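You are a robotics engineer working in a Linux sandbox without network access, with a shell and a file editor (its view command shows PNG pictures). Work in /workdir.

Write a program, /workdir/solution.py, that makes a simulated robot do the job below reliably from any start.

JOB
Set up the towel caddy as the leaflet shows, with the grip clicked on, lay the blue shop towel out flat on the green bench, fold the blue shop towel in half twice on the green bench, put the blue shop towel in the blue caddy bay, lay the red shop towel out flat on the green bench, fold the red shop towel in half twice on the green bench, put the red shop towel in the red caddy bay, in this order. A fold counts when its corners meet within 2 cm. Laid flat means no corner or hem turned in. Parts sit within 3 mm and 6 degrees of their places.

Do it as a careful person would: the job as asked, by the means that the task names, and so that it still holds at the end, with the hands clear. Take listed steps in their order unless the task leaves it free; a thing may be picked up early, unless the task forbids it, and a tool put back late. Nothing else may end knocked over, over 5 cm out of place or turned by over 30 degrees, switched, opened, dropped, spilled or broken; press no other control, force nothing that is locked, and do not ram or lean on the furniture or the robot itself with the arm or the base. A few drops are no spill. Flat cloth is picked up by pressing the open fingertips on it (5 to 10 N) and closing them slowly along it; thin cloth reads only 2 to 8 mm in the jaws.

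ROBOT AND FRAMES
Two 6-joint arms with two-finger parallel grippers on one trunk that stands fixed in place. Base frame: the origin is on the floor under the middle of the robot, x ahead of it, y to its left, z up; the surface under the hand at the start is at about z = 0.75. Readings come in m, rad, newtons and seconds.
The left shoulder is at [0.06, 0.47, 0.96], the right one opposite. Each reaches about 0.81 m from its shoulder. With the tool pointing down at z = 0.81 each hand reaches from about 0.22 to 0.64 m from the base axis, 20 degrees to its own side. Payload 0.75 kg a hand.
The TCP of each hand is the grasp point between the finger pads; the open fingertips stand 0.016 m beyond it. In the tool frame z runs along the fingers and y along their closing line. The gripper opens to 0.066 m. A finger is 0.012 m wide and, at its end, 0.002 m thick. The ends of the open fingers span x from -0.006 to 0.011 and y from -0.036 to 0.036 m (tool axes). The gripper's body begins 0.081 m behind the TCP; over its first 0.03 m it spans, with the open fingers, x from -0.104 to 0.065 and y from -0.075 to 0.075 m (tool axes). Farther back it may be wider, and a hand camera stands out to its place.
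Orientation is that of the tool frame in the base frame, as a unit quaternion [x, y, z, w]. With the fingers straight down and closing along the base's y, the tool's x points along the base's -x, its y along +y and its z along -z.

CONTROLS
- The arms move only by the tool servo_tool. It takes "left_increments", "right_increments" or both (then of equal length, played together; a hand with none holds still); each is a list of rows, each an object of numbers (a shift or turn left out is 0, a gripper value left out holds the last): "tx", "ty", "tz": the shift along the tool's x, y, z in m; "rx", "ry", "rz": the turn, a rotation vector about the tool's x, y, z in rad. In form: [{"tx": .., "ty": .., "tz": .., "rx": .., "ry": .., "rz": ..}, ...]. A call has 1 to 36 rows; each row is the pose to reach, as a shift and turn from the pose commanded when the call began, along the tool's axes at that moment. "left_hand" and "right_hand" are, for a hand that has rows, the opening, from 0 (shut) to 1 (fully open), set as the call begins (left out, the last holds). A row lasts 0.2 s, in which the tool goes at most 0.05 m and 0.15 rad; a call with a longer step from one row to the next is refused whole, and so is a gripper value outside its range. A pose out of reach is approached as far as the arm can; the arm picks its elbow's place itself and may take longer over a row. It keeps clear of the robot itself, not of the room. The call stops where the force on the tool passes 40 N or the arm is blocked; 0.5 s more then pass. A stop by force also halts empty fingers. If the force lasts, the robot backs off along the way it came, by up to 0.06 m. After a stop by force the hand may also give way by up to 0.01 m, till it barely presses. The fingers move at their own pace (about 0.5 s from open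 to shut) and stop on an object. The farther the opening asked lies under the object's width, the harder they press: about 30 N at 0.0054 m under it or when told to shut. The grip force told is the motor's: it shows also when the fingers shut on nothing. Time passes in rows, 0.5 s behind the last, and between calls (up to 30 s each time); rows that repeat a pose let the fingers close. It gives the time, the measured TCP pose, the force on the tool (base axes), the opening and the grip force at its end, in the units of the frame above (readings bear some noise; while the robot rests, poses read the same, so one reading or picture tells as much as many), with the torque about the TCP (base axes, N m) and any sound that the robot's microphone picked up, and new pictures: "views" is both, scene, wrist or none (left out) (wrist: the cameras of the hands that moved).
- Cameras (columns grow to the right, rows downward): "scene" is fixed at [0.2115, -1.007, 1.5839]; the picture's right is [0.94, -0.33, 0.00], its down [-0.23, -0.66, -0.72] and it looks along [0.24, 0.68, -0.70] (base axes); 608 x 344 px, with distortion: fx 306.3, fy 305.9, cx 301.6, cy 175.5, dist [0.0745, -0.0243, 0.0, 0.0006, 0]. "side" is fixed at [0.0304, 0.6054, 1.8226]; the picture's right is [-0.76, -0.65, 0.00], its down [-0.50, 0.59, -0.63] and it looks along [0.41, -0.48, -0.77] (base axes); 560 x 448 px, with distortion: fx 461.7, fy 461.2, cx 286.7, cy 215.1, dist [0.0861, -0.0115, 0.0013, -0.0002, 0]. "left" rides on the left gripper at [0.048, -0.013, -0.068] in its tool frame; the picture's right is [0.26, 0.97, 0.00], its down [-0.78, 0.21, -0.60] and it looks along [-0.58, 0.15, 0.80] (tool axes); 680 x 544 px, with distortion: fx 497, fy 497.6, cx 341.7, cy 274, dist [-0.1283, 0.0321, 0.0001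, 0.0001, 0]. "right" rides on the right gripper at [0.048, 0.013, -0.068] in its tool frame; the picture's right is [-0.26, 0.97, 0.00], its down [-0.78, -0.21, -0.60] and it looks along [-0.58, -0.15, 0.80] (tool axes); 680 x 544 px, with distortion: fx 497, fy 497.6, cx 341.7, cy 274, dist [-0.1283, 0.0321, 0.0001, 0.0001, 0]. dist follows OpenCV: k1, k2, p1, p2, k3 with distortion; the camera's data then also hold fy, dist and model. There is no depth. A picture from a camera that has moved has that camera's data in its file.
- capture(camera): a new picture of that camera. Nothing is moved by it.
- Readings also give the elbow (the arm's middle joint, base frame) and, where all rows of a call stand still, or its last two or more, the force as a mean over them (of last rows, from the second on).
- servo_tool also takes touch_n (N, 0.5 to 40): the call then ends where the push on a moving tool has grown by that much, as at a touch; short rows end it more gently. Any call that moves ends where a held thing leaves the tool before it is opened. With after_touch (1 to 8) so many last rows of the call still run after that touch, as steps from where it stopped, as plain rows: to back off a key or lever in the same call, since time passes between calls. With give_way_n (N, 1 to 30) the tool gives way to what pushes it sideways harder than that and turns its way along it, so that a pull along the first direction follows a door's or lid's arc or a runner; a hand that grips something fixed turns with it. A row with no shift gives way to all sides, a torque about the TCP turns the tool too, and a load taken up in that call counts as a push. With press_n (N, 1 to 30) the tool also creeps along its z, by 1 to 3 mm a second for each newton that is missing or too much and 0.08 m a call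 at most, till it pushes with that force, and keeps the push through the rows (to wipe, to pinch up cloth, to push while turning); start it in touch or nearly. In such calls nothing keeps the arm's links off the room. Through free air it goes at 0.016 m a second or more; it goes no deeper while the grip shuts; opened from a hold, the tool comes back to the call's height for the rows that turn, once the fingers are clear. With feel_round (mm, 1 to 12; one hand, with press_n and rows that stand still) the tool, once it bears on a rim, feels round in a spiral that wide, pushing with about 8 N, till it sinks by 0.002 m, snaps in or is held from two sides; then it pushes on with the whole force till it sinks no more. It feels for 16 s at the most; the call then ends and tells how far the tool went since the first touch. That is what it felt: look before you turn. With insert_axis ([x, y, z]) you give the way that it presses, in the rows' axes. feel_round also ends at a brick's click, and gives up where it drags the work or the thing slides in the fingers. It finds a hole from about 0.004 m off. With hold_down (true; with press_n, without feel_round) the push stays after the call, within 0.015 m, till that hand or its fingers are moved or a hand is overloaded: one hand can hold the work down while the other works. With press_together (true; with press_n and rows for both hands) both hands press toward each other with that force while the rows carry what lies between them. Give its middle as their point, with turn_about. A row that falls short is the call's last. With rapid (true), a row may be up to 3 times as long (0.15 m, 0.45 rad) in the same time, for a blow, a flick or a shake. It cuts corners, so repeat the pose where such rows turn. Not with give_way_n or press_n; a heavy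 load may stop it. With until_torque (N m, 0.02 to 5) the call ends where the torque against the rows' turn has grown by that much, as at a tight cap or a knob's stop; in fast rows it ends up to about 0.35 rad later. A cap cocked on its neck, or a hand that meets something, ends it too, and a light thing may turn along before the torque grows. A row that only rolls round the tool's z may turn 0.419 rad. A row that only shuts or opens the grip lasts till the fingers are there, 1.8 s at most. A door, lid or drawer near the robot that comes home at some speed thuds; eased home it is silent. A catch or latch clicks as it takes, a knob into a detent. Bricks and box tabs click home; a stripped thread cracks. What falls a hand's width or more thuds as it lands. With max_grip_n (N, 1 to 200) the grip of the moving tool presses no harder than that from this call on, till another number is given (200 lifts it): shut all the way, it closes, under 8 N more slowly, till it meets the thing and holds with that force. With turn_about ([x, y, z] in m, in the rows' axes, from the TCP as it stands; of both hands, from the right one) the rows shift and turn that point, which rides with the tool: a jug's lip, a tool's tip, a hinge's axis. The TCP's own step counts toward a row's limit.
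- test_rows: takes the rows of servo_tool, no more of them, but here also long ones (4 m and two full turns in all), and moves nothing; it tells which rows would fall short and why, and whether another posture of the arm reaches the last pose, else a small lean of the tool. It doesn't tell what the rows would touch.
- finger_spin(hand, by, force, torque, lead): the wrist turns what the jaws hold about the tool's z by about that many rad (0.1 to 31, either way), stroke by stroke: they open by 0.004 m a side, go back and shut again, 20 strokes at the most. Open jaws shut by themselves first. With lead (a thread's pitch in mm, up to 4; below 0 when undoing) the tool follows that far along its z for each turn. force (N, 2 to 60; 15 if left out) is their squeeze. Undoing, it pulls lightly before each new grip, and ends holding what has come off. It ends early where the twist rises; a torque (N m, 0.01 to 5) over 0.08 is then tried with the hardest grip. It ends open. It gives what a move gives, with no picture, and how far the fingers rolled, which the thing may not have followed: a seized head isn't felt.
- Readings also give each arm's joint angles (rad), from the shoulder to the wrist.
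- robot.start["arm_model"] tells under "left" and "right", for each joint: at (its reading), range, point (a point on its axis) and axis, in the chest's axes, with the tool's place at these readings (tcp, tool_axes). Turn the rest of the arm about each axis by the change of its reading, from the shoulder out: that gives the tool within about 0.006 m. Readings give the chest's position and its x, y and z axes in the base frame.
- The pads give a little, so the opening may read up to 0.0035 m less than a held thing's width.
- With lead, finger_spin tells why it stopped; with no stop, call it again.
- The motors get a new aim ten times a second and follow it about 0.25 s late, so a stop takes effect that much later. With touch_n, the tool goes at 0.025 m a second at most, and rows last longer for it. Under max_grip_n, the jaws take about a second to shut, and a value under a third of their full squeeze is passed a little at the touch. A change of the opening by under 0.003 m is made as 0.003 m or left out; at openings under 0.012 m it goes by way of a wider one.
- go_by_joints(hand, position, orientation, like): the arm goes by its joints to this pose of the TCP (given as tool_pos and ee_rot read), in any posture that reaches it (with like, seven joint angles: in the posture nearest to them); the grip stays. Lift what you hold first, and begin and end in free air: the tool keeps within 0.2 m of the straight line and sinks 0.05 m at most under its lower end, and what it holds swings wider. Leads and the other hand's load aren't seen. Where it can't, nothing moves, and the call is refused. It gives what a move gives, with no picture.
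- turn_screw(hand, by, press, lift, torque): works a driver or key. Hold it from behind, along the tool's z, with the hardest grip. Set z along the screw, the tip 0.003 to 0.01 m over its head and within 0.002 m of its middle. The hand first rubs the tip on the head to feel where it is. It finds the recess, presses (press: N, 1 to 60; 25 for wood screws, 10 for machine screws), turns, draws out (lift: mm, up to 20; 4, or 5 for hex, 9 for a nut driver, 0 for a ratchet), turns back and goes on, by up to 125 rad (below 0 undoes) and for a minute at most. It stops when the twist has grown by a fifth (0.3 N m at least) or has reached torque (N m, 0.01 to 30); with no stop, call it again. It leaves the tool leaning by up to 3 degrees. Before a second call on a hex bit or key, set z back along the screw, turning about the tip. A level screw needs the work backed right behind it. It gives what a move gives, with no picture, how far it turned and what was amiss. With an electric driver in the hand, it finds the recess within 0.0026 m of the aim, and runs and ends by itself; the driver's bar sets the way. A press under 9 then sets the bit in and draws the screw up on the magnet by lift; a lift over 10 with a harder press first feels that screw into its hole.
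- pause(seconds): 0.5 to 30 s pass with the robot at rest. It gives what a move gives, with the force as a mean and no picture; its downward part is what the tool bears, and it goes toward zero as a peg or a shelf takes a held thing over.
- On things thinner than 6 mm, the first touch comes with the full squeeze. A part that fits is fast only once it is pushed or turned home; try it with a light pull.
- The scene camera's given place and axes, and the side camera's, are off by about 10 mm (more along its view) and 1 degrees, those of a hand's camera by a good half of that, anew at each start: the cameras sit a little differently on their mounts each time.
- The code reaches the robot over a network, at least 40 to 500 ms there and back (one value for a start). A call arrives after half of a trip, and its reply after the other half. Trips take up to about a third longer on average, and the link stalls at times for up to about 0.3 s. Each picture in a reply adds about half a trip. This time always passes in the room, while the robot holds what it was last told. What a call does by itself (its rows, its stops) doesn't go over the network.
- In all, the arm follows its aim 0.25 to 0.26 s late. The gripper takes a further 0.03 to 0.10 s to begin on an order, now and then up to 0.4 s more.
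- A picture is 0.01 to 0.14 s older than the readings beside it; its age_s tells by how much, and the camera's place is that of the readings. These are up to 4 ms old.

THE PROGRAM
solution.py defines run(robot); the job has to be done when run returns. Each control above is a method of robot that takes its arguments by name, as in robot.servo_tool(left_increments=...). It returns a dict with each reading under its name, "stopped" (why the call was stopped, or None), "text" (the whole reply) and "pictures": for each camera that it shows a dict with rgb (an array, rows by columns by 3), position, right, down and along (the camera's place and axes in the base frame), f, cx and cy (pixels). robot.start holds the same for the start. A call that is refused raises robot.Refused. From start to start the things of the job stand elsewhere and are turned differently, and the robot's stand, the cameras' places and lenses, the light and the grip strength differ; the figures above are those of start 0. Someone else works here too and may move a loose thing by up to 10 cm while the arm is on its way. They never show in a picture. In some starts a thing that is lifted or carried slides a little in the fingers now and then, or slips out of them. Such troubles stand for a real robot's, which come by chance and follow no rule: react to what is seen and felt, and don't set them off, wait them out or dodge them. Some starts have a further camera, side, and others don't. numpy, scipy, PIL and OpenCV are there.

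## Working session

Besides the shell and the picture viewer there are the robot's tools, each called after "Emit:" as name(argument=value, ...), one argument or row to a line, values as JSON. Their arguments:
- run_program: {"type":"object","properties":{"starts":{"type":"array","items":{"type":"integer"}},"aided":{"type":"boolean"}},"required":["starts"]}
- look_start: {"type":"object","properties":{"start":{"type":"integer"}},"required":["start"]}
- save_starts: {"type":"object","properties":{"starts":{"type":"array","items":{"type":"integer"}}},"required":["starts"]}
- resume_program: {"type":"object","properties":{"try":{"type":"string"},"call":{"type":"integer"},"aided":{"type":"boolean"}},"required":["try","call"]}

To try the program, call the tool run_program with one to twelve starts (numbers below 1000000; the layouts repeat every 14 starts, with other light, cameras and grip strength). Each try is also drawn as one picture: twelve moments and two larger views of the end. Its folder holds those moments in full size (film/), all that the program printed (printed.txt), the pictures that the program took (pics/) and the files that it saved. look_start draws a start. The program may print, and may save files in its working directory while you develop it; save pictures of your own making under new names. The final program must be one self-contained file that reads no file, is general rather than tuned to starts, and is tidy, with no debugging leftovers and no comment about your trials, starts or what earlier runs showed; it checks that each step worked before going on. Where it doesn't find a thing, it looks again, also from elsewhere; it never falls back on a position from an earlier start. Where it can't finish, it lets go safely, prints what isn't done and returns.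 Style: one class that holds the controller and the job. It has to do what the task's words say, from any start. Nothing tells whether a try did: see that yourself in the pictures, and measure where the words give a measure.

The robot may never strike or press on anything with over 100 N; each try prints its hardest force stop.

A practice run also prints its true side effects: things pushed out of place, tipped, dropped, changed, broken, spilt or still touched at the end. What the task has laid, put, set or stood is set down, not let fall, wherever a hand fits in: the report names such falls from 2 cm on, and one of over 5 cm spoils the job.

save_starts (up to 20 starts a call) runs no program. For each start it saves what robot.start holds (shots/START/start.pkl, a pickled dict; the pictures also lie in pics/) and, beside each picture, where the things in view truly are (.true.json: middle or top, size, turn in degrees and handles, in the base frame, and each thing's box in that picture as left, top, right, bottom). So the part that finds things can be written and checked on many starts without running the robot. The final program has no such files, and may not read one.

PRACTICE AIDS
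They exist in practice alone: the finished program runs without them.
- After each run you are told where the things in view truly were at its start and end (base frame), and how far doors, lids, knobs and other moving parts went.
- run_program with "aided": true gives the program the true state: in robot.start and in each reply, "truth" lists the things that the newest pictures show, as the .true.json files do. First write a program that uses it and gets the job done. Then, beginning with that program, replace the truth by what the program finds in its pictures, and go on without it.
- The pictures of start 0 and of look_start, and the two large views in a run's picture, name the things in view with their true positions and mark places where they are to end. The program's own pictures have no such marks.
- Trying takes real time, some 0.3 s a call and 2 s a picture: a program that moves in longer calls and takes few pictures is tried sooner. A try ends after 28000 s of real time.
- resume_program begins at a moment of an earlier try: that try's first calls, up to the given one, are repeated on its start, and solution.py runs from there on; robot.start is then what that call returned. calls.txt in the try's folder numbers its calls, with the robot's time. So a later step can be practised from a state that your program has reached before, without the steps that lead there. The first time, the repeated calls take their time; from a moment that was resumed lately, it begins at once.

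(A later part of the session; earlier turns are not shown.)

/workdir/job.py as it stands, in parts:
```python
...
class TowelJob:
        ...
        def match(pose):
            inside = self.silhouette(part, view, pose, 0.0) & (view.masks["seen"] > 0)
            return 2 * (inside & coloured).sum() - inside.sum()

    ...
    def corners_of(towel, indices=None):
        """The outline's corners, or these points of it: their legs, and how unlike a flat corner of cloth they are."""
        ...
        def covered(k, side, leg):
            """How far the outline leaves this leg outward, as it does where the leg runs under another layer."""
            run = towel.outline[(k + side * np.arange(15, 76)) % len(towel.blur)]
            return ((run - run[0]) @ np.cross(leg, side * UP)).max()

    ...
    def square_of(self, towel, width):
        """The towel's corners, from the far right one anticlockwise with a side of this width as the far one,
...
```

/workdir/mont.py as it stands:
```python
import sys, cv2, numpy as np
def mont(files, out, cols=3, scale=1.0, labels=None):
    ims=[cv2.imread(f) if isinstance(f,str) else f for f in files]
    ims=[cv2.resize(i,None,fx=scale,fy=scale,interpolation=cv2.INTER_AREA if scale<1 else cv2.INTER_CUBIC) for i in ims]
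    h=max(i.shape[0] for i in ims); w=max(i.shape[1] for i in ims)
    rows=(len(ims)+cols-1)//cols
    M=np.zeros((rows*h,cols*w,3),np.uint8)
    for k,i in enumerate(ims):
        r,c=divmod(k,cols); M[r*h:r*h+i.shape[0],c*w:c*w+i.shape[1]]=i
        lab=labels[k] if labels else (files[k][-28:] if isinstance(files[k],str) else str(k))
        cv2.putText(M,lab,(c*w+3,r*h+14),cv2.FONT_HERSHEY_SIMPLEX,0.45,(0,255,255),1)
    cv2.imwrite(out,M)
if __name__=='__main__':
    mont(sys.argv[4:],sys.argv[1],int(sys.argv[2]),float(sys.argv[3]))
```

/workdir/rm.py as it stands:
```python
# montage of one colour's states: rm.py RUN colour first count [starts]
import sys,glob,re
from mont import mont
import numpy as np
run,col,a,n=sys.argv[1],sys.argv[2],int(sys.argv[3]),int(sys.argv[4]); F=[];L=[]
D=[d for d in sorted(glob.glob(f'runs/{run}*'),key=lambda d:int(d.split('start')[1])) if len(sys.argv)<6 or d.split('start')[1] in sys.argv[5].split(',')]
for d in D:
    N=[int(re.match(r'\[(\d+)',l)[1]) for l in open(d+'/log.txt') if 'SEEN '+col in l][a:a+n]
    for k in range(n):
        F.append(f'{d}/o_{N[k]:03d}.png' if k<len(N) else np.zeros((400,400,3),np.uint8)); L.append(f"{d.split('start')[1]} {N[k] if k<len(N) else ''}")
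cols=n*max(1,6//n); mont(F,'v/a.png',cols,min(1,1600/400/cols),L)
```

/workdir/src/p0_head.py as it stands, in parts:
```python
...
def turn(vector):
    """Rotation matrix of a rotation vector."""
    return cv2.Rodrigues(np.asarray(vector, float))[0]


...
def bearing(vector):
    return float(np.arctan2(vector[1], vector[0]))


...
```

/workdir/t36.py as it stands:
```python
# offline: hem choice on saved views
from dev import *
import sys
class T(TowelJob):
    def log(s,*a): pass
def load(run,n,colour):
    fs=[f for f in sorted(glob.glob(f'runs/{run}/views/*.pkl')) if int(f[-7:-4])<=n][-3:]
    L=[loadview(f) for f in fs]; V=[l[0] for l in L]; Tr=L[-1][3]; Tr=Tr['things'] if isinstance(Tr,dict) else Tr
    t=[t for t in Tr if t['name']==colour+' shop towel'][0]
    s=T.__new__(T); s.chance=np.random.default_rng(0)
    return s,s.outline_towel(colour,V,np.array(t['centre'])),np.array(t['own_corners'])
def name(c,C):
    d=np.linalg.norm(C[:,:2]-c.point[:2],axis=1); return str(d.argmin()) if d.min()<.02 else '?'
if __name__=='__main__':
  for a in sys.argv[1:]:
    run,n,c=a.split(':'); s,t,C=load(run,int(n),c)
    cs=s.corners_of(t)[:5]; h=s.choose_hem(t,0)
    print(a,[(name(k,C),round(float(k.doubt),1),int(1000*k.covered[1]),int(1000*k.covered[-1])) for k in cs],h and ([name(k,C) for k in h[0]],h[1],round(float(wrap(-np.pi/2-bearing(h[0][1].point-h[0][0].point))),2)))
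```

View /workdir/v/a.png

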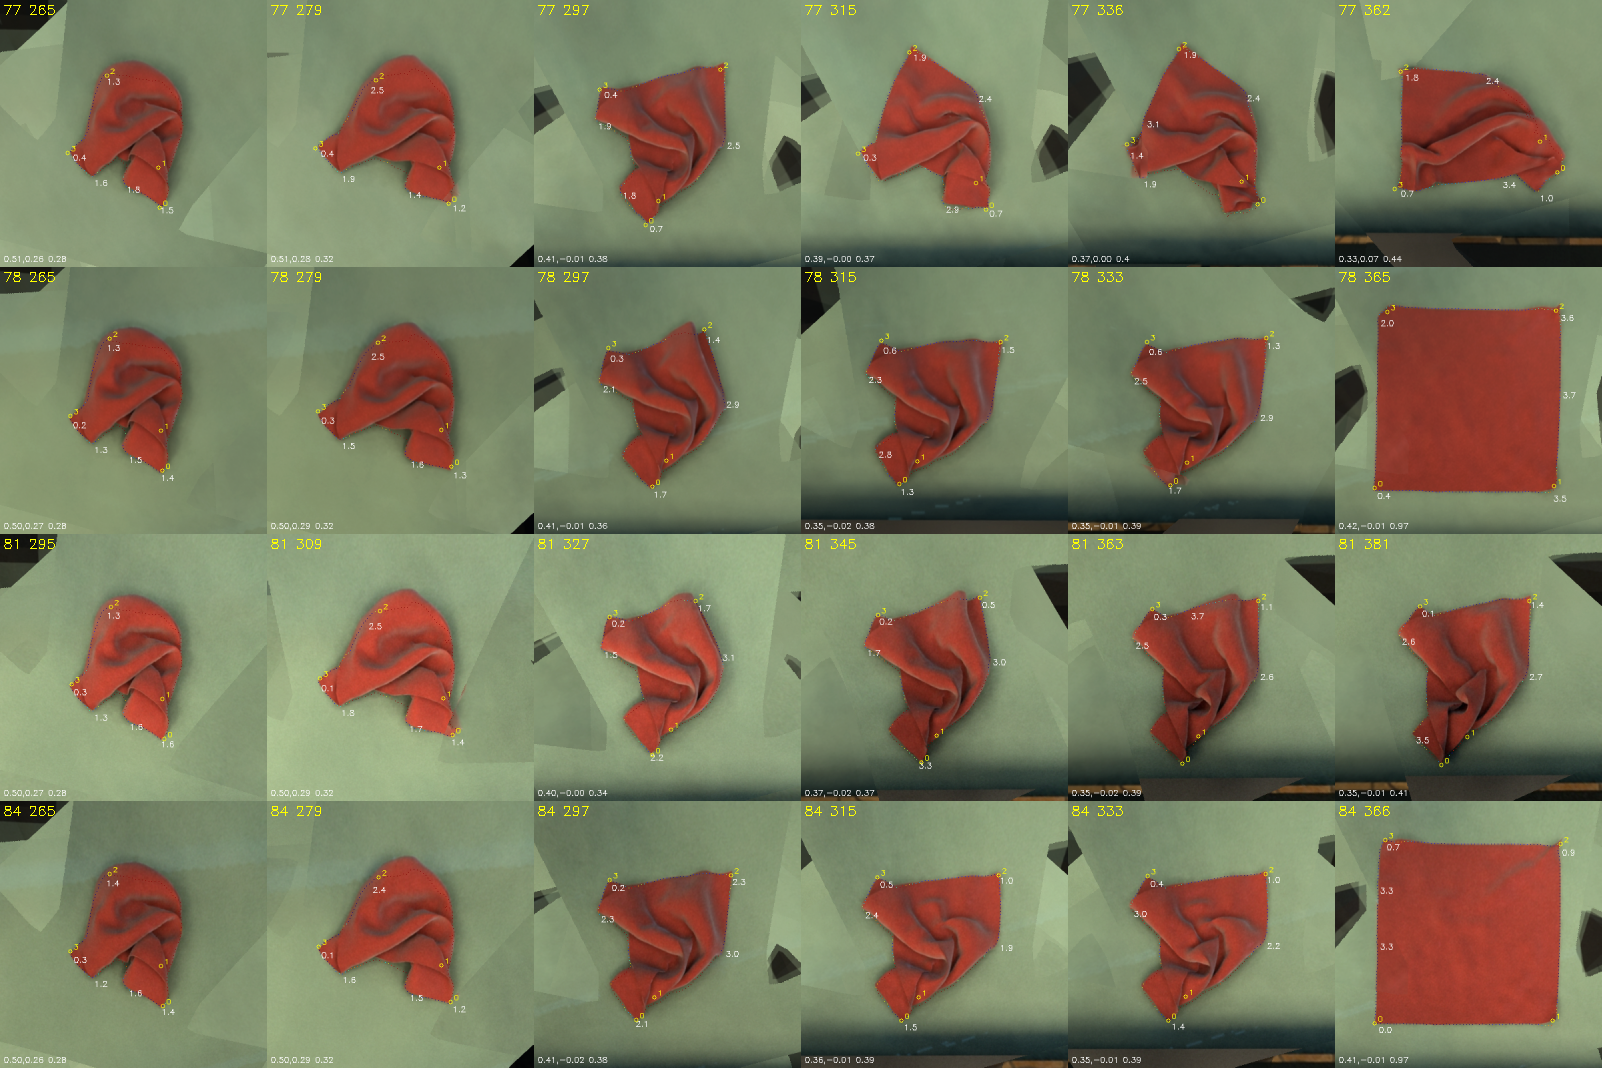

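```bash
cd /workdir && cat an7.py && python3 an7.py 061 && python3 an7.py 059 | head -20 && cat an6.py && python3 an6.py 061
```

```text
# follow fold 1: shear between the plies
import sys,glob,re,numpy as np
f=lambda a:str(np.round(a).astype(int).tolist()).replace(' ','')
def arr(l,tag): return np.array(eval('[['+l.split(tag)[1].split('[[',1)[1].lstrip('[').split(']]')[0]+']]'),float)
for d in sorted(glob.glob(f'runs/{sys.argv[1]}*')):
    L=open(d+'/log.txt').read().split('\n')
    for i,l in enumerate(L):
        if 'TRUE plumb' in l and [x for x in L[:i] if 'STATE' in x][-1].endswith(' 0'):
            A=arr([x for x in L[:i] if 'SEEN' in x][-1],'TRUE'); Pn=arr([x for x in L[:i] if 'TRUE pinched' in x][-1],'pinched'); P=arr(l,'plumb'); H=arr([x for x in L[i:] if 'TRUE hanging' in x][0],'hanging')
            E=arr([x for x in L[i:] if 'SEEN' in x][0],'TRUE')
            o=np.argsort(-A[:,0]); FL,FR=sorted(o[:2],key=lambda k:-A[k,1]); NL,NR=sorted(o[2:],key=lambda k:-A[k,1])
            sp=np.array([eval(x[x.rindex('['):]) for x in [x for x in L[:i] if 'spans' in x][-2:]])
            e=(sp[0]-sp[1]); e/=np.linalg.norm(e); n=np.array([e[1],-e[0],0]); m=sp.mean(0)
            sh=lambda C,e=np.array([0,1,0]):f([(C[FL]-C[NL])@e,(C[FR]-C[NR])@e])
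            print(d[14:],[FL,FR,NL,NR].__repr__().replace('np.int64','').replace('(','').replace(')',''),'flat n',f((A[[FL,FR,NL,NR]]-m)@n),'z',f(A[[FL,FR,NL,NR],2]),'shear flat',sh(A,e),'pinched',sh(Pn,e),'plumb',sh(P,e),f([P[FL,2]-P[NL,2],P[FR,2]-P[NR,2]]),'hang',sh(H),'end',sh(E),'x',f([E[FL,0]-E[NL,0],E[FR,0]-E[NR,0]]),'z',f(E[[FL,FR,NL,NR],2]))
77 [3, 2, 0, 1] flat n [128,125,-142,-138] z [1,5,2,1] shear flat [-13,-13] pinched [-12,-14] plumb [-5,-11] [3,-2] hang [-8,-13] end [-6,-7] x [-1,2] z [3,6,1,1]
78 [3, 2, 0, 1] flat n [133,135,-136,-134] z [1,5,3,3] shear flat [-6,-4] pinched [-6,-5] plumb [0,-4] [5,2] hang [-6,-11] end [-2,-3] x [-1,0] z [3,7,1,1]
78 [3, 2, 0, 1] flat n [134,135,-136,-135] z [8,9,1,5] shear flat [-5,-3] pinched [-6,-4] plumb [-4,-4] [3,-2] hang [-6,-4] end [-7,-4] x [-2,-3] z [10,10,1,1]
79 [3, 2, 0, 1] flat n [133,127,-140,-142] z [7,4,2,3] shear flat [-17,-14] pinched [-13,-12] plumb [-7,-11] [3,0] hang [-7,-12] end [-5,-5] x [0,3] z [9,4,1,1]
80 [3, 2, 0, 1] flat n [136,138,-130,-119] z [7,1,1,6] shear flat [0,-4] pinched [-2,-4] plumb [-1,-6] [-3,-8] hang [-3,-4] end [-1,-5] x [-4,-12] z [3,8,9,14]
80 [3, 2, 0, 1] flat n [128,134,-139,-138] z [1,7,1,6] shear flat [1,4] pinched [0,2] plumb [2,1] [4,-4] hang [0,-5] end [-2,0] x [-4,-1] z [3,9,1,1]
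81 [3, 2, 0, 1] flat n [138,138,-130,-133] z [1,5,1,5] shear flat [-9,-8] pinched [-13,-14] plumb [-14,-19] [-13,-2] hang [-17,-20] end [-14,-17] x [-13,1] z [9,3,2,10]
83 [3, 2, 0, 1] flat n [132,132,-140,-137] z [1,4,2,3] shear flat [0,-5] pinched [-4,-6] plumb [-1,-8] [2,-2] hang [0,-9] end [0,-3] x [-2,4] z [3,5,1,1]
84 [3, 2, 0, 1] flat n [132,125,-137,-136] z [1,1,2,2] shear flat [-17,-16] pinched [-13,-14] plumb [-6,-15] [4,-1] hang [-6,-13] end [-5,-5] x [-3,6] z [3,1,1,1]
84 [3, 2, 0, 1] flat n [138,135,-136,-138] z [3,8,1,6] shear flat [-8,-3] pinched [-7,-8] plumb [-3,-5] [0,-1] hang [-5,-6] end [-5,-6] x [-1,-3] z [5,9,1,1]
85 [3, 2, 0, 1] flat n [133,135,-138,-134] z [1,5,1,1] shear flat [0,-2] pinched [-7,-6] plumb [-9,-12] [-14,-4] hang [-10,-14] end [-8,-13] x [-16,-2] z [9,4,2,7]
85 [3, 2, 0, 1] flat n [128,127,-144,-143] z [1,14,1,4] shear flat [-5,1] pinched [-4,1] plumb [-3,-3] [2,0] hang [-6,-3] end [-8,0] x [-1,-3] z [3,18,1,1]
86 [3, 2, 0, 1] flat n [131,131,-138,-136] z [9,6,1,3] shear flat [-6,-6] pinched [-6,-6] plumb [-3,-9] [3,2] hang [-4,-14] end [-6,-7] x [-1,2] z [10,7,1,3]
87 [3, 2, 0, 1] flat n [127,125,-144,-142] z [2,1,2,3] shear flat [-9,-5] pinched [-8,-8] plumb [-4,-7] [3,3] hang [-2,-10] end [-2,-2] x [-5,-2] z [4,2,1,1]
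88 [3, 2, 0, 1] flat n [129,128,-141,-141] z [1,5,1,1] shear flat [-7,-7] pinched [-9,-9] plumb [-4,-10] [3,0] hang [-4,-10] end [-4,-4] x [-3,2] z [3,7,1,1]
88 [2, 1, 3, 0] flat n [135,134,-135,-134] z [6,1,7,5] shear flat [-1,0] pinched [-2,0] plumb [0,3] [2,1] hang [-1,3] end [2,2] x [-2,-2] z [1,6,12,10]
53 [3, 2, 0, 1] flat n [129,129,-141,-138] z [6,5,1,4] shear flat [-10,-8] pinched [-9,-7] plumb [-2,-6] [1,-1] hang [-3,-9] end [-2,-3] x [-3,2] z [10,7,4,1]
54 [3, 2, 0, 1] flat n [130,127,-140,-138] z [1,4,3,1] shear flat [-14,-13] pinched [-14,-14] plumb [-5,-11] [3,-2] hang [-8,-12] end [-6,-7] x [-2,2] z [3,3,1,1]
55 [3, 2, 0, 1] flat n [126,129,-140,-138] z [7,4,2,1] shear flat [-6,-8] pinched [-10,-11] plumb [-12,-24] [6,5] hang [-14,-21] end [-16,-23] x [5,-17] z [9,5,1,1]
56 [3, 2, 0, 1] flat n [132,131,-138,-138] z [1,4,2,1] shear flat [-10,-5] pinched [-11,-11] plumb [-3,-9] [3,-2] hang [-5,-9] end [-4,-4] x [-3,-2] z [3,4,1,1]
57 [3, 2, 0, 1] flat n [125,127,-143,-141] z [1,5,2,1] shear flat [-11,-12] pinched [-7,-9] plumb [-5,-10] [5,-2] hang [-6,-12] end [-6,-7] x [-4,3] z [3,5,1,1]
58 [3, 2, 0, 1] flat n [136,133,-137,-136] z [6,5,2,1] shear flat [-16,-13] pinched [-14,-14] plumb [-8,-12] [3,-2] hang [-9,-14] end [-9,-8] x [-3,2] z [8,4,1,1]
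59 [3, 2, 0, 1] flat n [129,130,-143,-144] z [1,6,2,1] shear flat [-8,-8] pinched [-9,-8] plumb [-4,-6] [2,0] hang [-3,-8] end [-4,-4] x [-4,-1] z [3,8,1,1]
60 [3, 2, 0, 1] flat n [129,132,-140,-140] z [7,6,2,1] shear flat [-13,-12] pinched [-16,-15] plumb [-9,-10] [3,0] hang [-9,-13] end [-9,-8] x [-3,-3] z [9,7,1,1]
61 [3, 2, 0, 1] flat n [135,134,-138,-134] z [6,4,2,1] shear flat [-5,-4] pinched [-2,-2] plumb [-1,-6] [4,-1] hang [-2,-9] end [-1,-3] x [-2,-1] z [10,6,1,1]
62 [3, 2, 0, 1] flat n [129,125,-144,-143] z [1,5,2,1] shear flat [-12,-12] pinched [-11,-10] plumb [-3,-9] [4,-2] hang [-6,-11] end [-6,-7] x [-3,1] z [3,6,1,1]
63 [3, 2, 0, 1] flat n [127,129,-144,-141] z [7,6,2,1] shear flat [-11,-9] pinched [-11,-10] plumb [-6,-9] [2,-2] hang [-7,-10] end [-7,-5] x [-3,2] z [9,7,1,1]
# follow each corner through fold 2
import sys,glob,re,numpy as np
f=lambda a:str(np.round(a).astype(int).tolist()).replace(' ','')
def arr(l,tag): return np.array(eval('[['+l.split(tag)[1].split('[[',1)[1].lstrip('[').split(']]')[0]+']]'),float)
for d in sorted(glob.glob(f'runs/{sys.argv[1]}*')):
    L=open(d+'/log.txt').read().split('\n')
    for i,l in enumerate(L):
        if 'TRUE plumb' in l and [x for x in L[:i] if 'STATE' in x][-1].endswith(' 1'):
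            S=[arr(x,'TRUE') for x in L[:i] if 'SEEN' in x]; Pn=arr([x for x in L[:i] if 'TRUE pinched' in x][-1],'pinched'); P=arr(l,'plumb')
            E=arr([x for x in L[i:] if 'SEEN' in x][0],'TRUE'); A=S[-1]; B=S[-2]
            o=np.argsort(-A[:,0]); far=sorted(o[:2],key=lambda k:-A[k,2]); near=sorted(o[2:],key=lambda k:-A[k,2]); BO,LI=far; TO,UI=near
            sp=[x for x in L[:i] if 'spans' in x][-2:]; mx=np.mean([eval(x[x.rindex('['):])[0] for x in sp]); g=[x for x in L[:i] if 'pinched' in x and 'TRUE' not in x][-1]
            ax=B[BO]-B[TO]; ax/=np.linalg.norm(ax)
            print(d[14:],'z',f(A[[BO,LI,UI,TO],2]),'top-bot before turn',f([(B[BO]-B[LI])@ax,(B[TO]-B[UI])@ax]),'strip x-mid',f(A[[BO,LI,UI,TO],0]-mx),'y',f(A[[BO,LI,UI,TO],1]-A[:,1].mean()),'drawn in',f((Pn-A)[[BO,LI,UI,TO],0]),'plumb z',f(P[[BO,LI,UI,TO],2]),'end',f(E[BO,0]-E[[LI,UI,TO],0]),f(E[[LI,UI,TO],1]-E[BO,1]))
77 z [6,1,1,3] top-bot before turn [7,6] strip x-mid [138,131,-143,-137] y [-1,-2,2,2] drawn in [-29,-26,24,26] plumb z [31,28,15,30] end [8,23,13] [-6,-8,-7]
78 z [7,1,1,3] top-bot before turn [3,2] strip x-mid [147,144,-131,-129] y [-6,-6,7,5] drawn in [-26,-25,29,32] plumb z [32,32,38,42] end [4,12,5] [-2,-3,-4]
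78 z [11,1,1,10] top-bot before turn [4,7] strip x-mid [142,139,-135,-129] y [-4,0,2,2] drawn in [-25,-23,29,33] plumb z [38,34,13,32] end [8,30,11] [-4,-1,1]
79 z [4,1,1,9] top-bot before turn [5,5] strip x-mid [141,136,-140,-134] y [-5,-7,5,6] drawn in [-21,-19,22,25] plumb z [29,30,12,29] end [2,22,10] [-4,-13,-6]
80 z [9,4,8,14] top-bot before turn [1,5] strip x-mid [129,128,-144,-138] y [12,17,-9,-21] drawn in [-25,-25,32,32] plumb z [34,31,32,41] end [6,6,0] [1,4,-6]
80 z [3,1,1,9] top-bot before turn [-2,0] strip x-mid [140,143,-131,-132] y [14,10,-12,-10] drawn in [-26,-25,29,30] plumb z [45,33,33,35] end [16,10,8] [3,1,0]
81 z [10,2,3,10] top-bot before turn [-15,17] strip x-mid [120,135,-153,-136] y [20,8,-16,-12] drawn in [-31,-29,34,42] plumb z [34,31,14,53] end [-7,15,-17] [5,4,16]
83 z [5,1,1,3] top-bot before turn [3,0] strip x-mid [140,137,-136,-136] y [0,-3,2,1] drawn in [-26,-26,30,34] plumb z [34,34,33,38] end [3,7,8] [-4,-5,-7]
84 z [1,1,1,3] top-bot before turn [5,5] strip x-mid [144,139,-134,-131] y [-6,-12,10,8] drawn in [-27,-25,31,31] plumb z [30,32,16,33] end [2,21,11] [-6,-14,-9]
84 z [9,1,1,5] top-bot before turn [6,5] strip x-mid [142,138,-136,-131] y [-6,-2,4,4] drawn in [-28,-27,30,30] plumb z [36,34,16,36] end [7,27,13] [-4,-18,-10]
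85 z [9,2,3,7] top-bot before turn [-8,13] strip x-mid [121,131,-154,-141] y [17,3,-9,-10] drawn in [-24,-29,26,27] plumb z [30,32,17,39] end [-15,15,-8] [1,-16,-8]
85 z [17,1,1,3] top-bot before turn [1,8] strip x-mid [131,131,-144,-137] y [-6,-3,5,4] drawn in [-28,-30,23,29] plumb z [46,51,17,31] end [-2,37,27] [-1,-26,-22]
86 z [7,1,2,11] top-bot before turn [7,6] strip x-mid [146,139,-135,-129] y [-3,-3,4,2] drawn in [-24,-19,29,32] plumb z [29,30,14,27] end [2,19,6] [-2,-11,-9]
87 z [2,1,1,4] top-bot before turn [2,2] strip x-mid [138,136,-139,-137] y [-6,-4,7,3] drawn in [-26,-26,32,33] plumb z [35,35,31,35] end [1,13,6] [-2,-2,-3]
88 z [7,1,1,3] top-bot before turn [4,4] strip x-mid [140,137,-140,-136] y [-2,-4,4,1] drawn in [-27,-25,22,32] plumb z [34,32,28,40] end [7,5,0] [-4,1,-2]
88 z [12,1,6,10] top-bot before turn [-2,-2] strip x-mid [126,128,-143,-143] y [14,16,-14,-16] drawn in [-34,-24,26,25] plumb z [40,33,30,32] end [10,10,11] [-1,-7,-8]
```

```bash
cd /workdir && python3 an5.py 061 | cut -c1-420; python3 an6.py 059; python3 an5.py 059 | grep -o "F2.*" | cut -c1-150
```

```text
== 061_start77
 bN:.23 bN:.25 b0:.92 b0:.93 b0:.93 |F1 hang[-3,2] gap[6,9] z6 [25,18]>1 b1 |F2 hang[-3,-16,-1] x[8,23,13] y[-6,-8,-7] z[1,4,1,8] MAX 24 [40,36]>2 b2 bay13 bay213
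 rN:.27 rN:.36 rN:.37 !lost early rN:.39 rN:.43 rN:.43 !FAILED
== 061_start78
 bN:.23 bN:.25 b0:.93 b0:.96 b0:.95 |F1 hang[-5,-2] gap[3,7] z7 [19,19]>1 b1 |F2 hang[0,6,10] x[4,12,5] y[-2,-3,-4] z[1,5,6,8] MAX 13 [35,43]>2 b2 bay16 bay213
 rN:.27 rN:.34 rN:.37 rN:.37 r0:.98 r0:.97 r0:.97 |F1 hang[-3,2] gap[12,10] z10 [19,21]>1 r1 |F2 hang[-4,-25,-6] x[8,30,11] y[-4,-1,1] z[1,2,1,13] MAX 30 [37,30]>2
== 061_start79
 bN:.23 bN:.25 !40 N b0:.93 b0:.95 b0:.95 !jammed |F1 hang[-3,0] gap[9,7] z9 [20,26]>1 b1 !jammed |F2 hang[1,-17,0] x[2,22,10] y[-4,-13,-6] z[1,6,1,14] MAX 26 [105,36]>2 b2 bay20 bay214
 rN:.27 rN:.36 rN:.58 rN:.58 rN:.58 rN:.58 !FAILED
== 061_start80
 bN:.23 bN:.26 b0:.94 b0:.95 b0:.95 bN:.89 b0:.96 b0:.96 b0:.95 |F1 hang[3,8] gap[7,14] z14 [21,27]>1 b1 |F2 hang[-3,-2,7] x[6,6,0] y[1,4,-6] z[2,7,16,17] MAX 16 [41,41]>2 b2 bay32 bay214
 rN:.27 rN:.36 rN:.53 r0:.94 r0:.96 r0:.96 |F1 hang[-4,4] gap[5,8] z9 [27,21]>1 r1 |F2 hang[-12,-12,-10] x[16,10,8] y[3,1,0] z[3,1,4,16] MAX 17 [34,43]>2
== 061_start81
 bN:.23 bN:.25 !40 N bN:.90 b0:.94 b0:.96 b0:.96 |F1 hang[13,2] gap[20,18] z10 [27,23]>1 b1 !jammed |F2 hang[3,-17,22] x[7,22,-10] y[-5,-1,11] z[1,1,5,11] MAX 35 [35,39]>2 b2 bay32 bay214
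 rN:.27 rN:.32 rN:.36 rN:.38 rN:.40 rN:.41 !FAILED
== 061_start82
 bN:.23 bN:.25 b0:.94 bN:.93 bN:.93 bN:.93 bN:.93 !FAILED
 rN:.27 rN:.33 rN:.50 rN:.53 rN:.76 rN:.82 !FAILED
== 061_start83
 bN:.23 bN:.25 b0:.94 b0:.96 b0:.97 |F1 hang[-2,2] gap[3,6] z5 [23,20]>1 b1 |F2 hang[0,-1,4] x[3,7,8] y[-4,-5,-7] z[1,6,7,10] MAX 14 [38,35]>2 b2 bay35 bay213
 rN:.27 rN:.37 rN:.37 rN:.37 rN:.37 rN:.37 !FAILED
== 061_start84
 bN:.23 bN:.25 b0:.94 b0:.94 b0:.94 |F1 hang[-4,1] gap[6,8] z3 [22,26]>1 b1 |F2 hang[-14,2,3] x[21,2,11] y[-14,-6,-9] z[5,1,6,6] MAX 26 [48,35]>2 b2 bay14 bay214
 rN:.27 rN:.36 rN:.37 rN:.37 r0:.97 r0:.98 r0:.98 |F1 hang[0,1] gap[6,10] z9 [29,19]>1 r1 |F2 hang[-2,-20,0] x[7,27,13] y[-4,-18,-10] z[1,9,3,11] MAX 33 [38,35]>2
== 061_start85
 bN:.23 bN:.25 bN:.91 bN:.78 b0:.94 b0:.96 b0:.95 |F1 hang[-14,4] gap[19,13] z9 [20,19]>1 b1 |F2 hang[2,-13,9] x[-15,15,-8] y[1,-16,-8] z[1,1,5,7] MAX 35 [34,32]>2 b2 bay23 bay214
 rN:.27 rN:.32 rN:.58 r0:.96 r0:.97 r0:.97 |F1 hang[-2,0] gap[8,17] z18 [20,20]>1 r1 |F2 hang[5,-29,-15] x[-2,37,27] y[-1,-26,-22] z[1,7,1,3] MAX 47 [37,32]>2
== 061_start86
 bN:.23 bN:.25 b0:.94 b0:.96 b0:.95 |F1 hang[-3,-2] gap[11,8] z10 [19,24]>1 b1 !jammed |F2 hang[1,-15,-2] x[2,19,6] y[-2,-11,-9] z[1,9,5,17] MAX 22 [38,41]>2 b2 bay20 bay214
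 rN:.26 rN:.31 rN:.35 rN:.40 rN:.40 rN:.40 !FAILED
== 061_start87
 bN:.23 bN:.25 b0:.94 b0:.96 b0:.95 |F1 hang[-3,-3] gap[6,3] z4 [23,25]>1 b1 |F2 hang[0,-4,0] x[1,13,6] y[-2,-2,-3] z[4,4,2,9] MAX 13 [36,34]>2 b2 bay14 bay214
 rN:.27 rN:.37 rN:.36 rN:.63 rN:.67 rN:.67 !FAILED
== 061_start88
 bN:.23 bN:.25 b0:.94 b0:.96 b0:.96 |F1 hang[-3,0] gap[5,7] z7 [25,25]>1 b1 |F2 hang[-2,-6,6] x[7,5,0] y[-4,1,-2] z[1,5,5,9] MAX 9 [36,42]>2 b2 bay13 bay214
 rN:.27 rN:.33 rN:.37 rN:.61 rN:.90 r0:.99 r0:.99 r0:.97 |F1 hang[-2,-1] gap[11,5] z12 [27,21]>1 r1 |F2 hang[-7,-10,-8] x[10,10,11] y[-1,-7,-8] z[2,7,14,17] MAX 20 [42,34]>2
53 z [10,4,1,7] top-bot before turn [-2,-3] strip x-mid [138,141,-132,-136] y [11,9,-9,-10] drawn in [-21,-17,24,26] plumb z [36,26,29,30] end [11,7,13] [3,4,5]
54 z [3,1,1,3] top-bot before turn [7,6] strip x-mid [143,136,-139,-133] y [-4,-6,6,3] drawn in [-33,-30,21,23] plumb z [33,34,11,29] end [1,32,14] [-3,-24,-15]
56 z [3,1,1,4] top-bot before turn [-4,-4] strip x-mid [142,147,-127,-132] y [15,12,-15,-13] drawn in [-27,-22,27,29] plumb z [27,14,30,32] end [17,0,4] [10,-4,-4]
57 z [3,1,1,6] top-bot before turn [-6,-7] strip x-mid [134,141,-134,-140] y [12,9,-9,-11] drawn in [-22,-16,27,29] plumb z [28,13,31,32] end [23,6,11] [9,3,1]
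58 z [8,1,1,4] top-bot before turn [-9,-8] strip x-mid [139,147,-128,-134] y [9,7,-6,-10] drawn in [-23,-22,28,28] plumb z [33,24,31,31] end [15,7,10] [4,12,5]
59 z [3,1,1,8] top-bot before turn [-4,-4] strip x-mid [136,140,-134,-138] y [12,8,-10,-10] drawn in [-23,-21,27,30] plumb z [28,13,30,33] end [19,-5,2] [9,-5,-5]
60 z [9,1,1,7] top-bot before turn [-9,-8] strip x-mid [135,144,-129,-137] y [10,8,-10,-8] drawn in [-24,-22,22,26] plumb z [31,16,27,30] end [17,6,7] [8,5,1]
61 z [10,1,1,7] top-bot before turn [-1,-3] strip x-mid [144,146,-126,-130] y [13,11,-13,-12] drawn in [-27,-22,28,29] plumb z [39,29,31,33] end [15,4,20] [0,4,10]
62 z [3,1,1,6] top-bot before turn [-6,-7] strip x-mid [134,140,-134,-141] y [9,7,-8,-9] drawn in [-20,-17,23,26] plumb z [33,16,32,32] end [23,2,7] [9,4,1]
63 z [9,1,1,8] top-bot before turn [-7,-5] strip x-mid [133,140,-134,-139] y [11,9,-9,-11] drawn in [-24,-18,29,30] plumb z [37,25,30,31] end [14,8,12] [3,9,7]
F2 hang[-10,-7,-6] x[11,7,13] y[3,4,5] z[1,1,3,11] MAX 17 [40,40]>2 b2 bay19 bay213
F2 hang[1,-22,-4] x[1,32,14] y[-3,-24,-15] z[1,7,1,7] MAX 40 [38,36]>2 b2 bay24 bay214
F2 hang[3,-13,5] x[0,17,4] y[-4,10,-4] z[1,2,3,8] MAX 22 [34,45]>2 b2 bay19 bay213
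F2 hang[-15,3,4] x[23,6,11] y[9,3,1] z[2,2,3,10] MAX 25 [31,36]>2 b2 bay21 bay213
F2 hang[-9,-2,-2] x[15,7,10] y[4,12,5] z[1,1,3,9] MAX 16 [31,50]>2 b2 bay15 bay213
F2 hang[-15,2,5] x[19,-5,2] y[9,-5,-5] z[3,3,2,10] MAX 28 [34,36]>2 b2 bay35 bay214
F2 hang[-15,-4,-1] x[17,6,7] y[8,5,1] z[2,2,3,12] MAX 19 [31,37]>2 b2 bay39 bay214
F2 hang[-10,-8,-6] x[15,4,20] y[0,4,10] z[1,1,3,8] MAX 23 [34,38]>2 b2 bay15 bay214
F2 hang[17,16,16] x[-23,-21,-16] y[-9,-5,-8] z[2,3,5,10] MAX 25 [35,38]>2 b2 bay29 bay214
F2 hang[-12,-7,-6] x[14,8,12] y[3,9,7] z[2,1,3,11] MAX 17 [33,44]>2 b2 bay15 bay214
```

```bash
cd /workdir && python3 rm.py 061 blue 1 3 77,79,80,81,82,83,84,85 && python3 - <<'E'
import glob,re
for d in sorted(glob.glob('runs/061_*')):
    L=[l for l in open(d+'/log.txt') if 'SEEN blue' in l][2:5]
    print(d[-2:],[(l.split('area')[1].split()[0],l.split('sides')[1].split(']')[0][2:],l.split(']], ')[-1].split(',')[0]) for l in L])
E
```

```text
77 [('0.927', '266, 257, 269, 264', '0.94'), ('0.931', '268, 257, 272, 265', '0.94'), ('0.938', '269, 261, 271, 264', '0.95')]
78 [('0.939', '261, 260, 268, 259', '0.94'), ('0.965', '267, 274, 266, 272', '0.98'), ('0.957', '266, 274, 267, 272', '0.98')]
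79 [('0.938', '264, 262, 261, 267', '0.95'), ('0.955', '271, 273, 268, 265', '0.96'), ('0.958', '273, 272, 267, 270', '0.96')]
80 [('0.946', '264, 260, 261, 265', '0.96'), ('0.95', '272, 258, 264, 267', '0.97'), ('0.951', '271, 263, 269, 270', '0.96')]
81 [('0.908', '255, 257, 268, 262', '0.93'), ('0.948', '263, 258, 273, 263', '0.96'), ('0.969', '276, 269, 273, 266', '0.98')]
82 [('0.941', '262, 259, 265, 269', '0.96'), ('0.938', '272, 271, 260, 268', '0.96'), ('0.946', '271, 270, 259, 264', '0.96')]
83 [('0.945', '267, 255, 273, 266', '0.95'), ('0.967', '269, 268, 274, 265', '0.98'), ('0.972', '270, 268, 276, 268', '0.98')]
84 [('0.941', '261, 257, 271, 266', '0.95'), ('0.944', '270, 256, 271, 267', '0.96'), ('0.941', '270, 259, 270, 267', '0.95')]
85 [('0.919', '258, 262, 265, 261', '0.93'), ('0.783', '270, 257, 171, 265', '0.79'), ('0.947', '267, 253, 273, 260', '0.96')]
86 [('0.945', '267, 252, 268, 270', '0.96'), ('0.967', '270, 273, 265, 271', '0.98'), ('0.955', '269, 271, 265, 271', '0.97')]
87 [('0.947', '263, 259, 270, 266', '0.96'), ('0.968', '274, 265, 272, 268', '0.97'), ('0.957', '274, 264, 270, 268', '0.97')]
88 [('0.949', '266, 260, 268, 266', '0.96'), ('0.962', '273, 267, 270, 266', '0.97'), ('0.96', '272, 266, 271, 267', '0.97')]
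```

View /workdir/v/a.png

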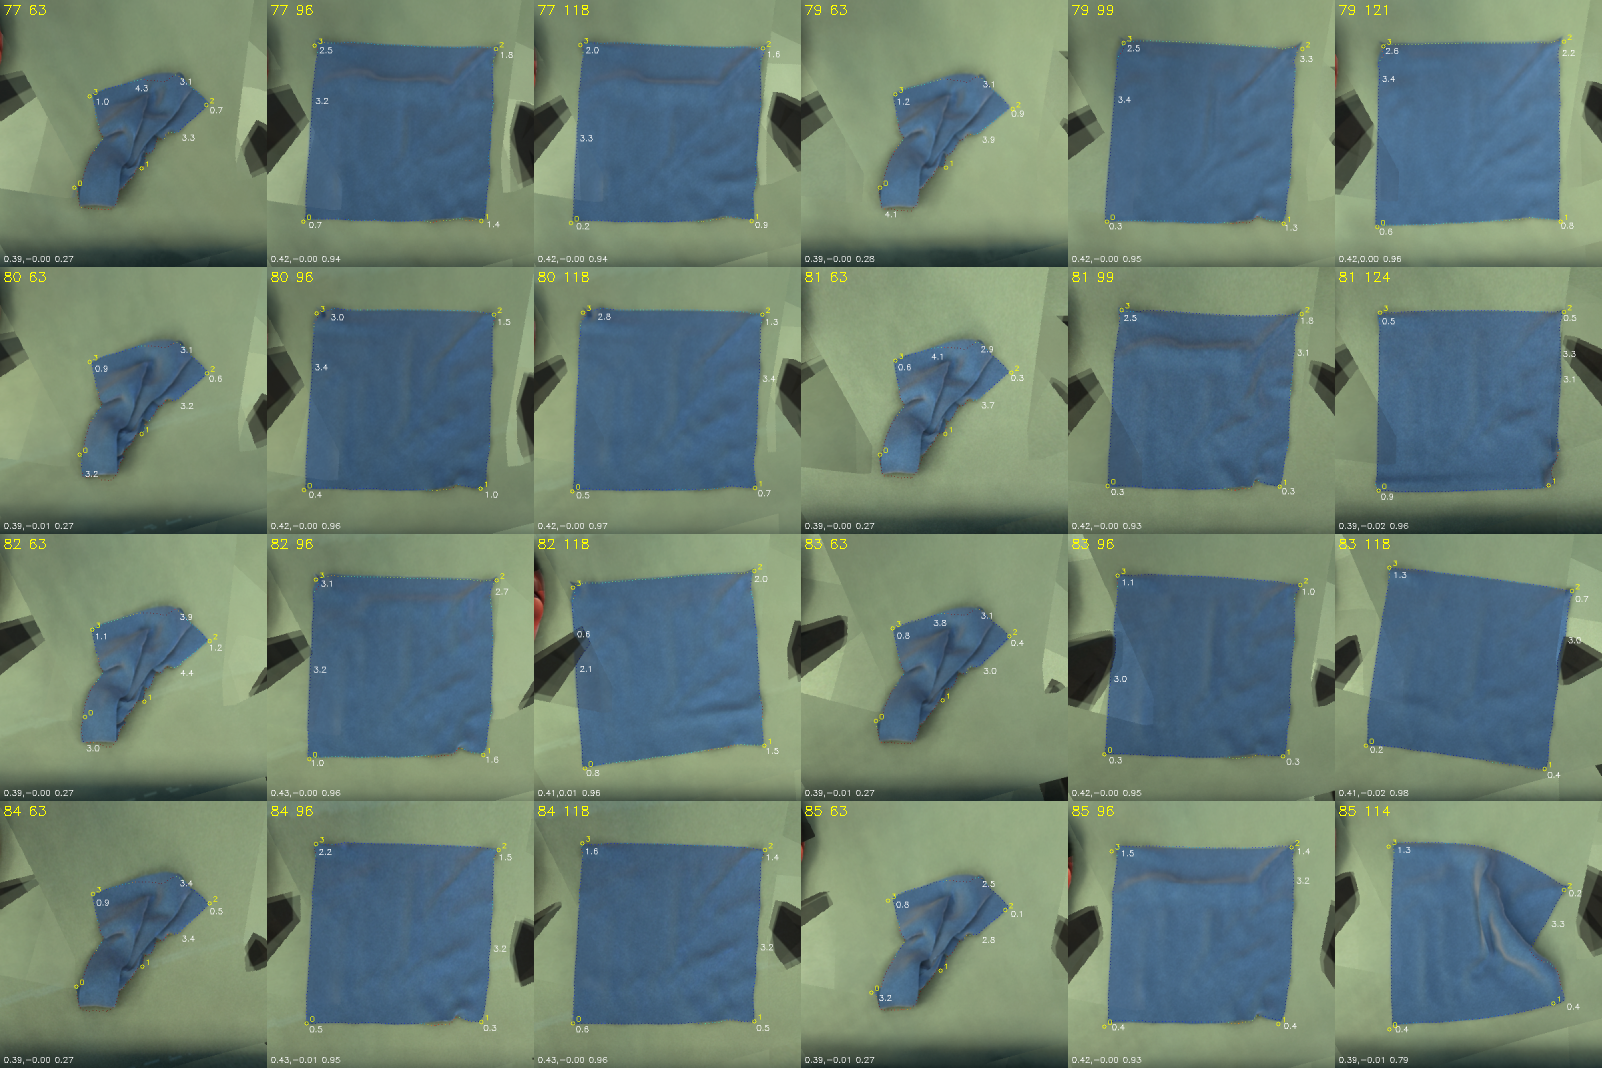

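```bash
cd /workdir && A=""; for d in runs/061_*; do n=$(grep "SEEN red" $d/log.txt | sed -n 3p | sed 's/^\[\([0-9]*\).*/\1/'); A="$A $(basename $d):$n:red"; done; cat > t37.py <<'E'
from t36 import *
for a in sys.argv[1:]:
    run,n,c=a.split(':'); s,t,C=load(run,int(n),c)
    cs=s.corners_of(t)[:7]
    k=int(np.argmax(t.outline@[.7,-.7,0])); x=s.corners_of(t,[k])[0]
    print(a,[(name(k,C),round(float(k.doubt),1)) for k in cs],'extreme',round(float(x.doubt),1),((x.point-C[2])*1000).round(),[round(float(np.degrees(bearing(x.legs[i])))) for i in (1,-1)],int(1000*x.covered[1]),int(1000*x.covered[-1]))
E
python3 t37.py $A
```

```text
061_start77:297:red [('3', 0.1), ('0', 0.8), ('?', 1.7), ('?', 1.7), ('2', 2.7), ('?', 2.8), ('?', 3.6)] extreme 2.7 [  1.  -6. -11.] [90, -180] 0 0
061_start78:297:red [('3', 0.3), ('2', 1.4), ('0', 1.5), ('?', 1.9), ('?', 3.0), ('?', 3.0), ('?', 4.9)] extreme 1.4 [-6. -1. -5.] [97, -161] 4 0
061_start79:306:red [('3', 0.3), ('0', 1.5), ('2', 1.6), ('?', 1.9), ('?', 2.2), ('?', 2.7), ('?', 4.0)] extreme 1.6 [ 3.  6. -7.] [90, 177] 3 0
061_start80:385:red [('3', 0.2), ('?', 1.2), ('0', 1.4), ('2', 2.0), ('?', 2.6), ('?', 2.7), ('?', 3.3)] extreme 2.0 [  0.  -3. -11.] [90, 177] 0 0
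061_start81:327:red [('3', 0.3), ('?', 1.4), ('2', 1.6), ('0', 2.1), ('?', 3.1), ('?', 3.6), ('?', 5.3)] extreme 1.6 [-1.  1. -5.] [86, -151] 0 0
061_start82:200:red [('3', 0.3), ('2', 1.1), ('0', 1.4), ('?', 2.3), ('?', 2.8), ('?', 2.9), ('?', 3.3)] extreme 1.1 [-0. -1. -7.] [96, -170] 5 1
061_start83:299:red [('3', 0.3), ('2', 1.1), ('?', 1.3), ('?', 1.3), ('0', 1.3), ('?', 2.8), ('?', 3.0)] extreme 1.1 [  1.  -0. -10.] [85, 172] 1 0
061_start84:297:red [('3', 0.3), ('0', 2.0), ('2', 2.1), ('?', 2.1), ('?', 2.9), ('?', 3.2), ('?', 3.4)] extreme 2.1 [ -0.   1. -10.] [87, 177] 0 0
061_start85:340:red [('3', 0.2), ('2', 1.3), ('0', 1.4), ('?', 1.7), ('?', 2.8), ('?', 3.4), ('?', 3.5)] extreme 1.3 [ 4. -7. -4.] [91, -163] 2 0
061_start86:299:red [('3', 0.7), ('?', 1.5), ('0', 2.0), ('?', 2.3), ('?', 2.7), ('2', 2.8), ('?', 4.1)] extreme 3.0 [-1.  4. -3.] [85, -145] 0 0
061_start87:297:red [('3', 0.1), ('0', 0.9), ('?', 1.8), ('2', 2.4), ('?', 2.4), ('?', 2.7), ('?', 3.3)] extreme 2.5 [  3.   2. -10.] [97, -177] 0 0
061_start88:297:red [('3', 0.3), ('0', 1.2), ('?', 1.6), ('?', 2.1), ('2', 2.3), ('?', 3.2), ('?', 5.2)] extreme 2.3 [-1. -4. -5.] [87, -153] 0 0
```

```bash
cd /workdir && cat > t38.py <<'E'
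from t36 import *
import re
def arr(l,tag): return np.array(eval('[['+l.split(tag)[1].split('[[',1)[1].lstrip('[').split(']]')[0]+']]'),float)
def skew(s,t):
    a=s.square_of(t,SIDE)[1]
    P=t.points[t.inner]@turn(a*UP).T
    return 12*np.cov(P[:,:2].T)[0,1]/SIDE*1000
for d in sorted(glob.glob('runs/061*')+glob.glob('runs/059*')):
    L=open(d+'/log.txt').read().split('\n')
    for i,l in enumerate(L):
        if 'TRUE plumb' in l and [x for x in L[:i] if 'STATE' in x][-1].endswith(' 0'):
            S=[x for x in L[:i] if 'SEEN' in x]; c=S[-1].split()[3]; A=arr(S[-1],'TRUE'); E=arr([x for x in L[i:] if 'SEEN' in x][0],'TRUE')
            o=np.argsort(-A[:,0]); FL,FR=sorted(o[:2],key=lambda k:-A[k,1]); NL,NR=sorted(o[2:],key=lambda k:-A[k,1])
            out=[]
            for x in S[-3:]:
                n=int(re.match(r'\[(\d+)',x)[1]); s,t,C=load(d[5:],n,c); out.append(round(skew(s,t),1))
            print(d[5:],c,out,'strip',E[FL,1]-E[NL,1],E[FR,1]-E[NR,1],flush=True)
E
python3 t38.py
```

```text
059_start53 blue [np.float64(-5.8), np.float64(-6.5), np.float64(-8.8)] strip -2.0 -3.0
059_start54 blue [np.float64(-10.0), np.float64(-11.7), np.float64(-14.2)] strip -6.0 -7.0
059_start55 blue [np.float64(-9.4), np.float64(-6.9), np.float64(-7.3)] strip -16.0 -23.0
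059_start56 blue [np.float64(-10.2), np.float64(-5.7), np.float64(-8.0)] strip -4.0 -4.0
059_start57 blue [np.float64(-8.7), np.float64(-10.1), np.float64(-13.2)] strip -6.0 -7.0
059_start58 blue [np.float64(-10.6), np.float64(-13.4), np.float64(-13.5)] strip -9.0 -8.0
059_start59 blue [np.float64(-8.8), np.float64(-5.6), np.float64(-7.7)] strip -4.0 -4.0
059_start60 blue [np.float64(-10.9), np.float64(-10.6), np.float64(-12.8)] strip -9.0 -8.0
059_start61 blue [np.float64(-10.0), np.float64(-4.7), np.float64(-6.0)] strip -1.0 -3.0
059_start62 blue [np.float64(-8.2), np.float64(-11.2), np.float64(-10.7)] strip -6.0 -7.0
059_start63 blue [np.float64(-10.7), np.float64(-11.4), np.float64(-11.4)] strip -7.0 -5.0
061_start77 blue [np.float64(-11.8), np.float64(-13.0), np.float64(-14.3)] strip -6.0 -7.0
061_start78 blue [np.float64(-15.5), np.float64(-5.5), np.float64(-6.6)] strip -2.0 -3.0
061_start78 red [np.float64(-2.9), np.float64(-2.2), np.float64(-4.2)] strip -7.0 -4.0
061_start79 blue [np.float64(-13.2), np.float64(-11.5), np.float64(-11.9)] strip -5.0 -5.0
061_start80 blue [np.float64(-11.0), np.float64(0.5), np.float64(-3.1)] strip -1.0 -5.0
061_start80 red [np.float64(-4.3), np.float64(0.7), np.float64(1.3)] strip -2.0 0.0
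061_start81 blue [np.float64(-13.5), np.float64(-4.8), np.float64(-7.7)] strip -14.0 -17.0
061_start83 blue [np.float64(-10.8), np.float64(-1.8), np.float64(-4.6)] strip 0.0 -3.0
061_start84 blue [np.float64(-15.3), np.float64(-13.4), np.float64(-14.8)] strip -5.0 -5.0
061_start84 red [np.float64(-3.0), np.float64(-2.5), np.float64(-2.4)] strip -5.0 -6.0
061_start85 blue [np.float64(-8.0), np.float64(-2.2), np.float64(-3.0)] strip -8.0 -13.0
061_start85 red [np.float64(-4.0), np.float64(-5.5), np.float64(-5.7)] strip -8.0 0.0
061_start86 blue [np.float64(-7.2), np.float64(-1.5), np.float64(-5.7)] strip -6.0 -7.0
061_start87 blue [np.float64(-15.3), np.float64(-6.8), np.float64(-7.6)] strip -2.0 -2.0
061_start88 blue [np.float64(-10.8), np.float64(-4.9), np.float64(-7.0)] strip -4.0 -4.0
061_start88 red [np.float64(6.9), np.float64(2.9), np.float64(0.7)] strip 2.0 2.0
```

```bash
cd /workdir && cp -r src src_061 && cat ed.py && python3 - <<'E'
from ed import *
P6,P7,P0='p6_towel_vision','p7_towel','p0_head'
import inspect; print(inspect.signature(sub),inspect.signature(method))
E
```

```text
def sub(f,old,new):
    f='/workdir/src/'+f+'.py'; s=open(f).read(); assert s.count(old)==1,(s.count(old),old); open(f,'w').write(s.replace(old,new))
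def method(f,name,new):
    import re
    f='/workdir/src/'+f+'.py'; s=open(f).read()
    m=re.search(r'(    @staticmethod\n)?    def '+name+r'\(.*?(?=\n    def |\n    @static|\n    # ---|\n\ndef |\Z)',s,re.S); assert m,name
    open(f,'w').write(s[:m.start()]+new.strip('\n')+'\n'+s[m.end():] if new else s[:m.start()]+s[m.end()+1:])
(f, old, new) (f, name, new)
```

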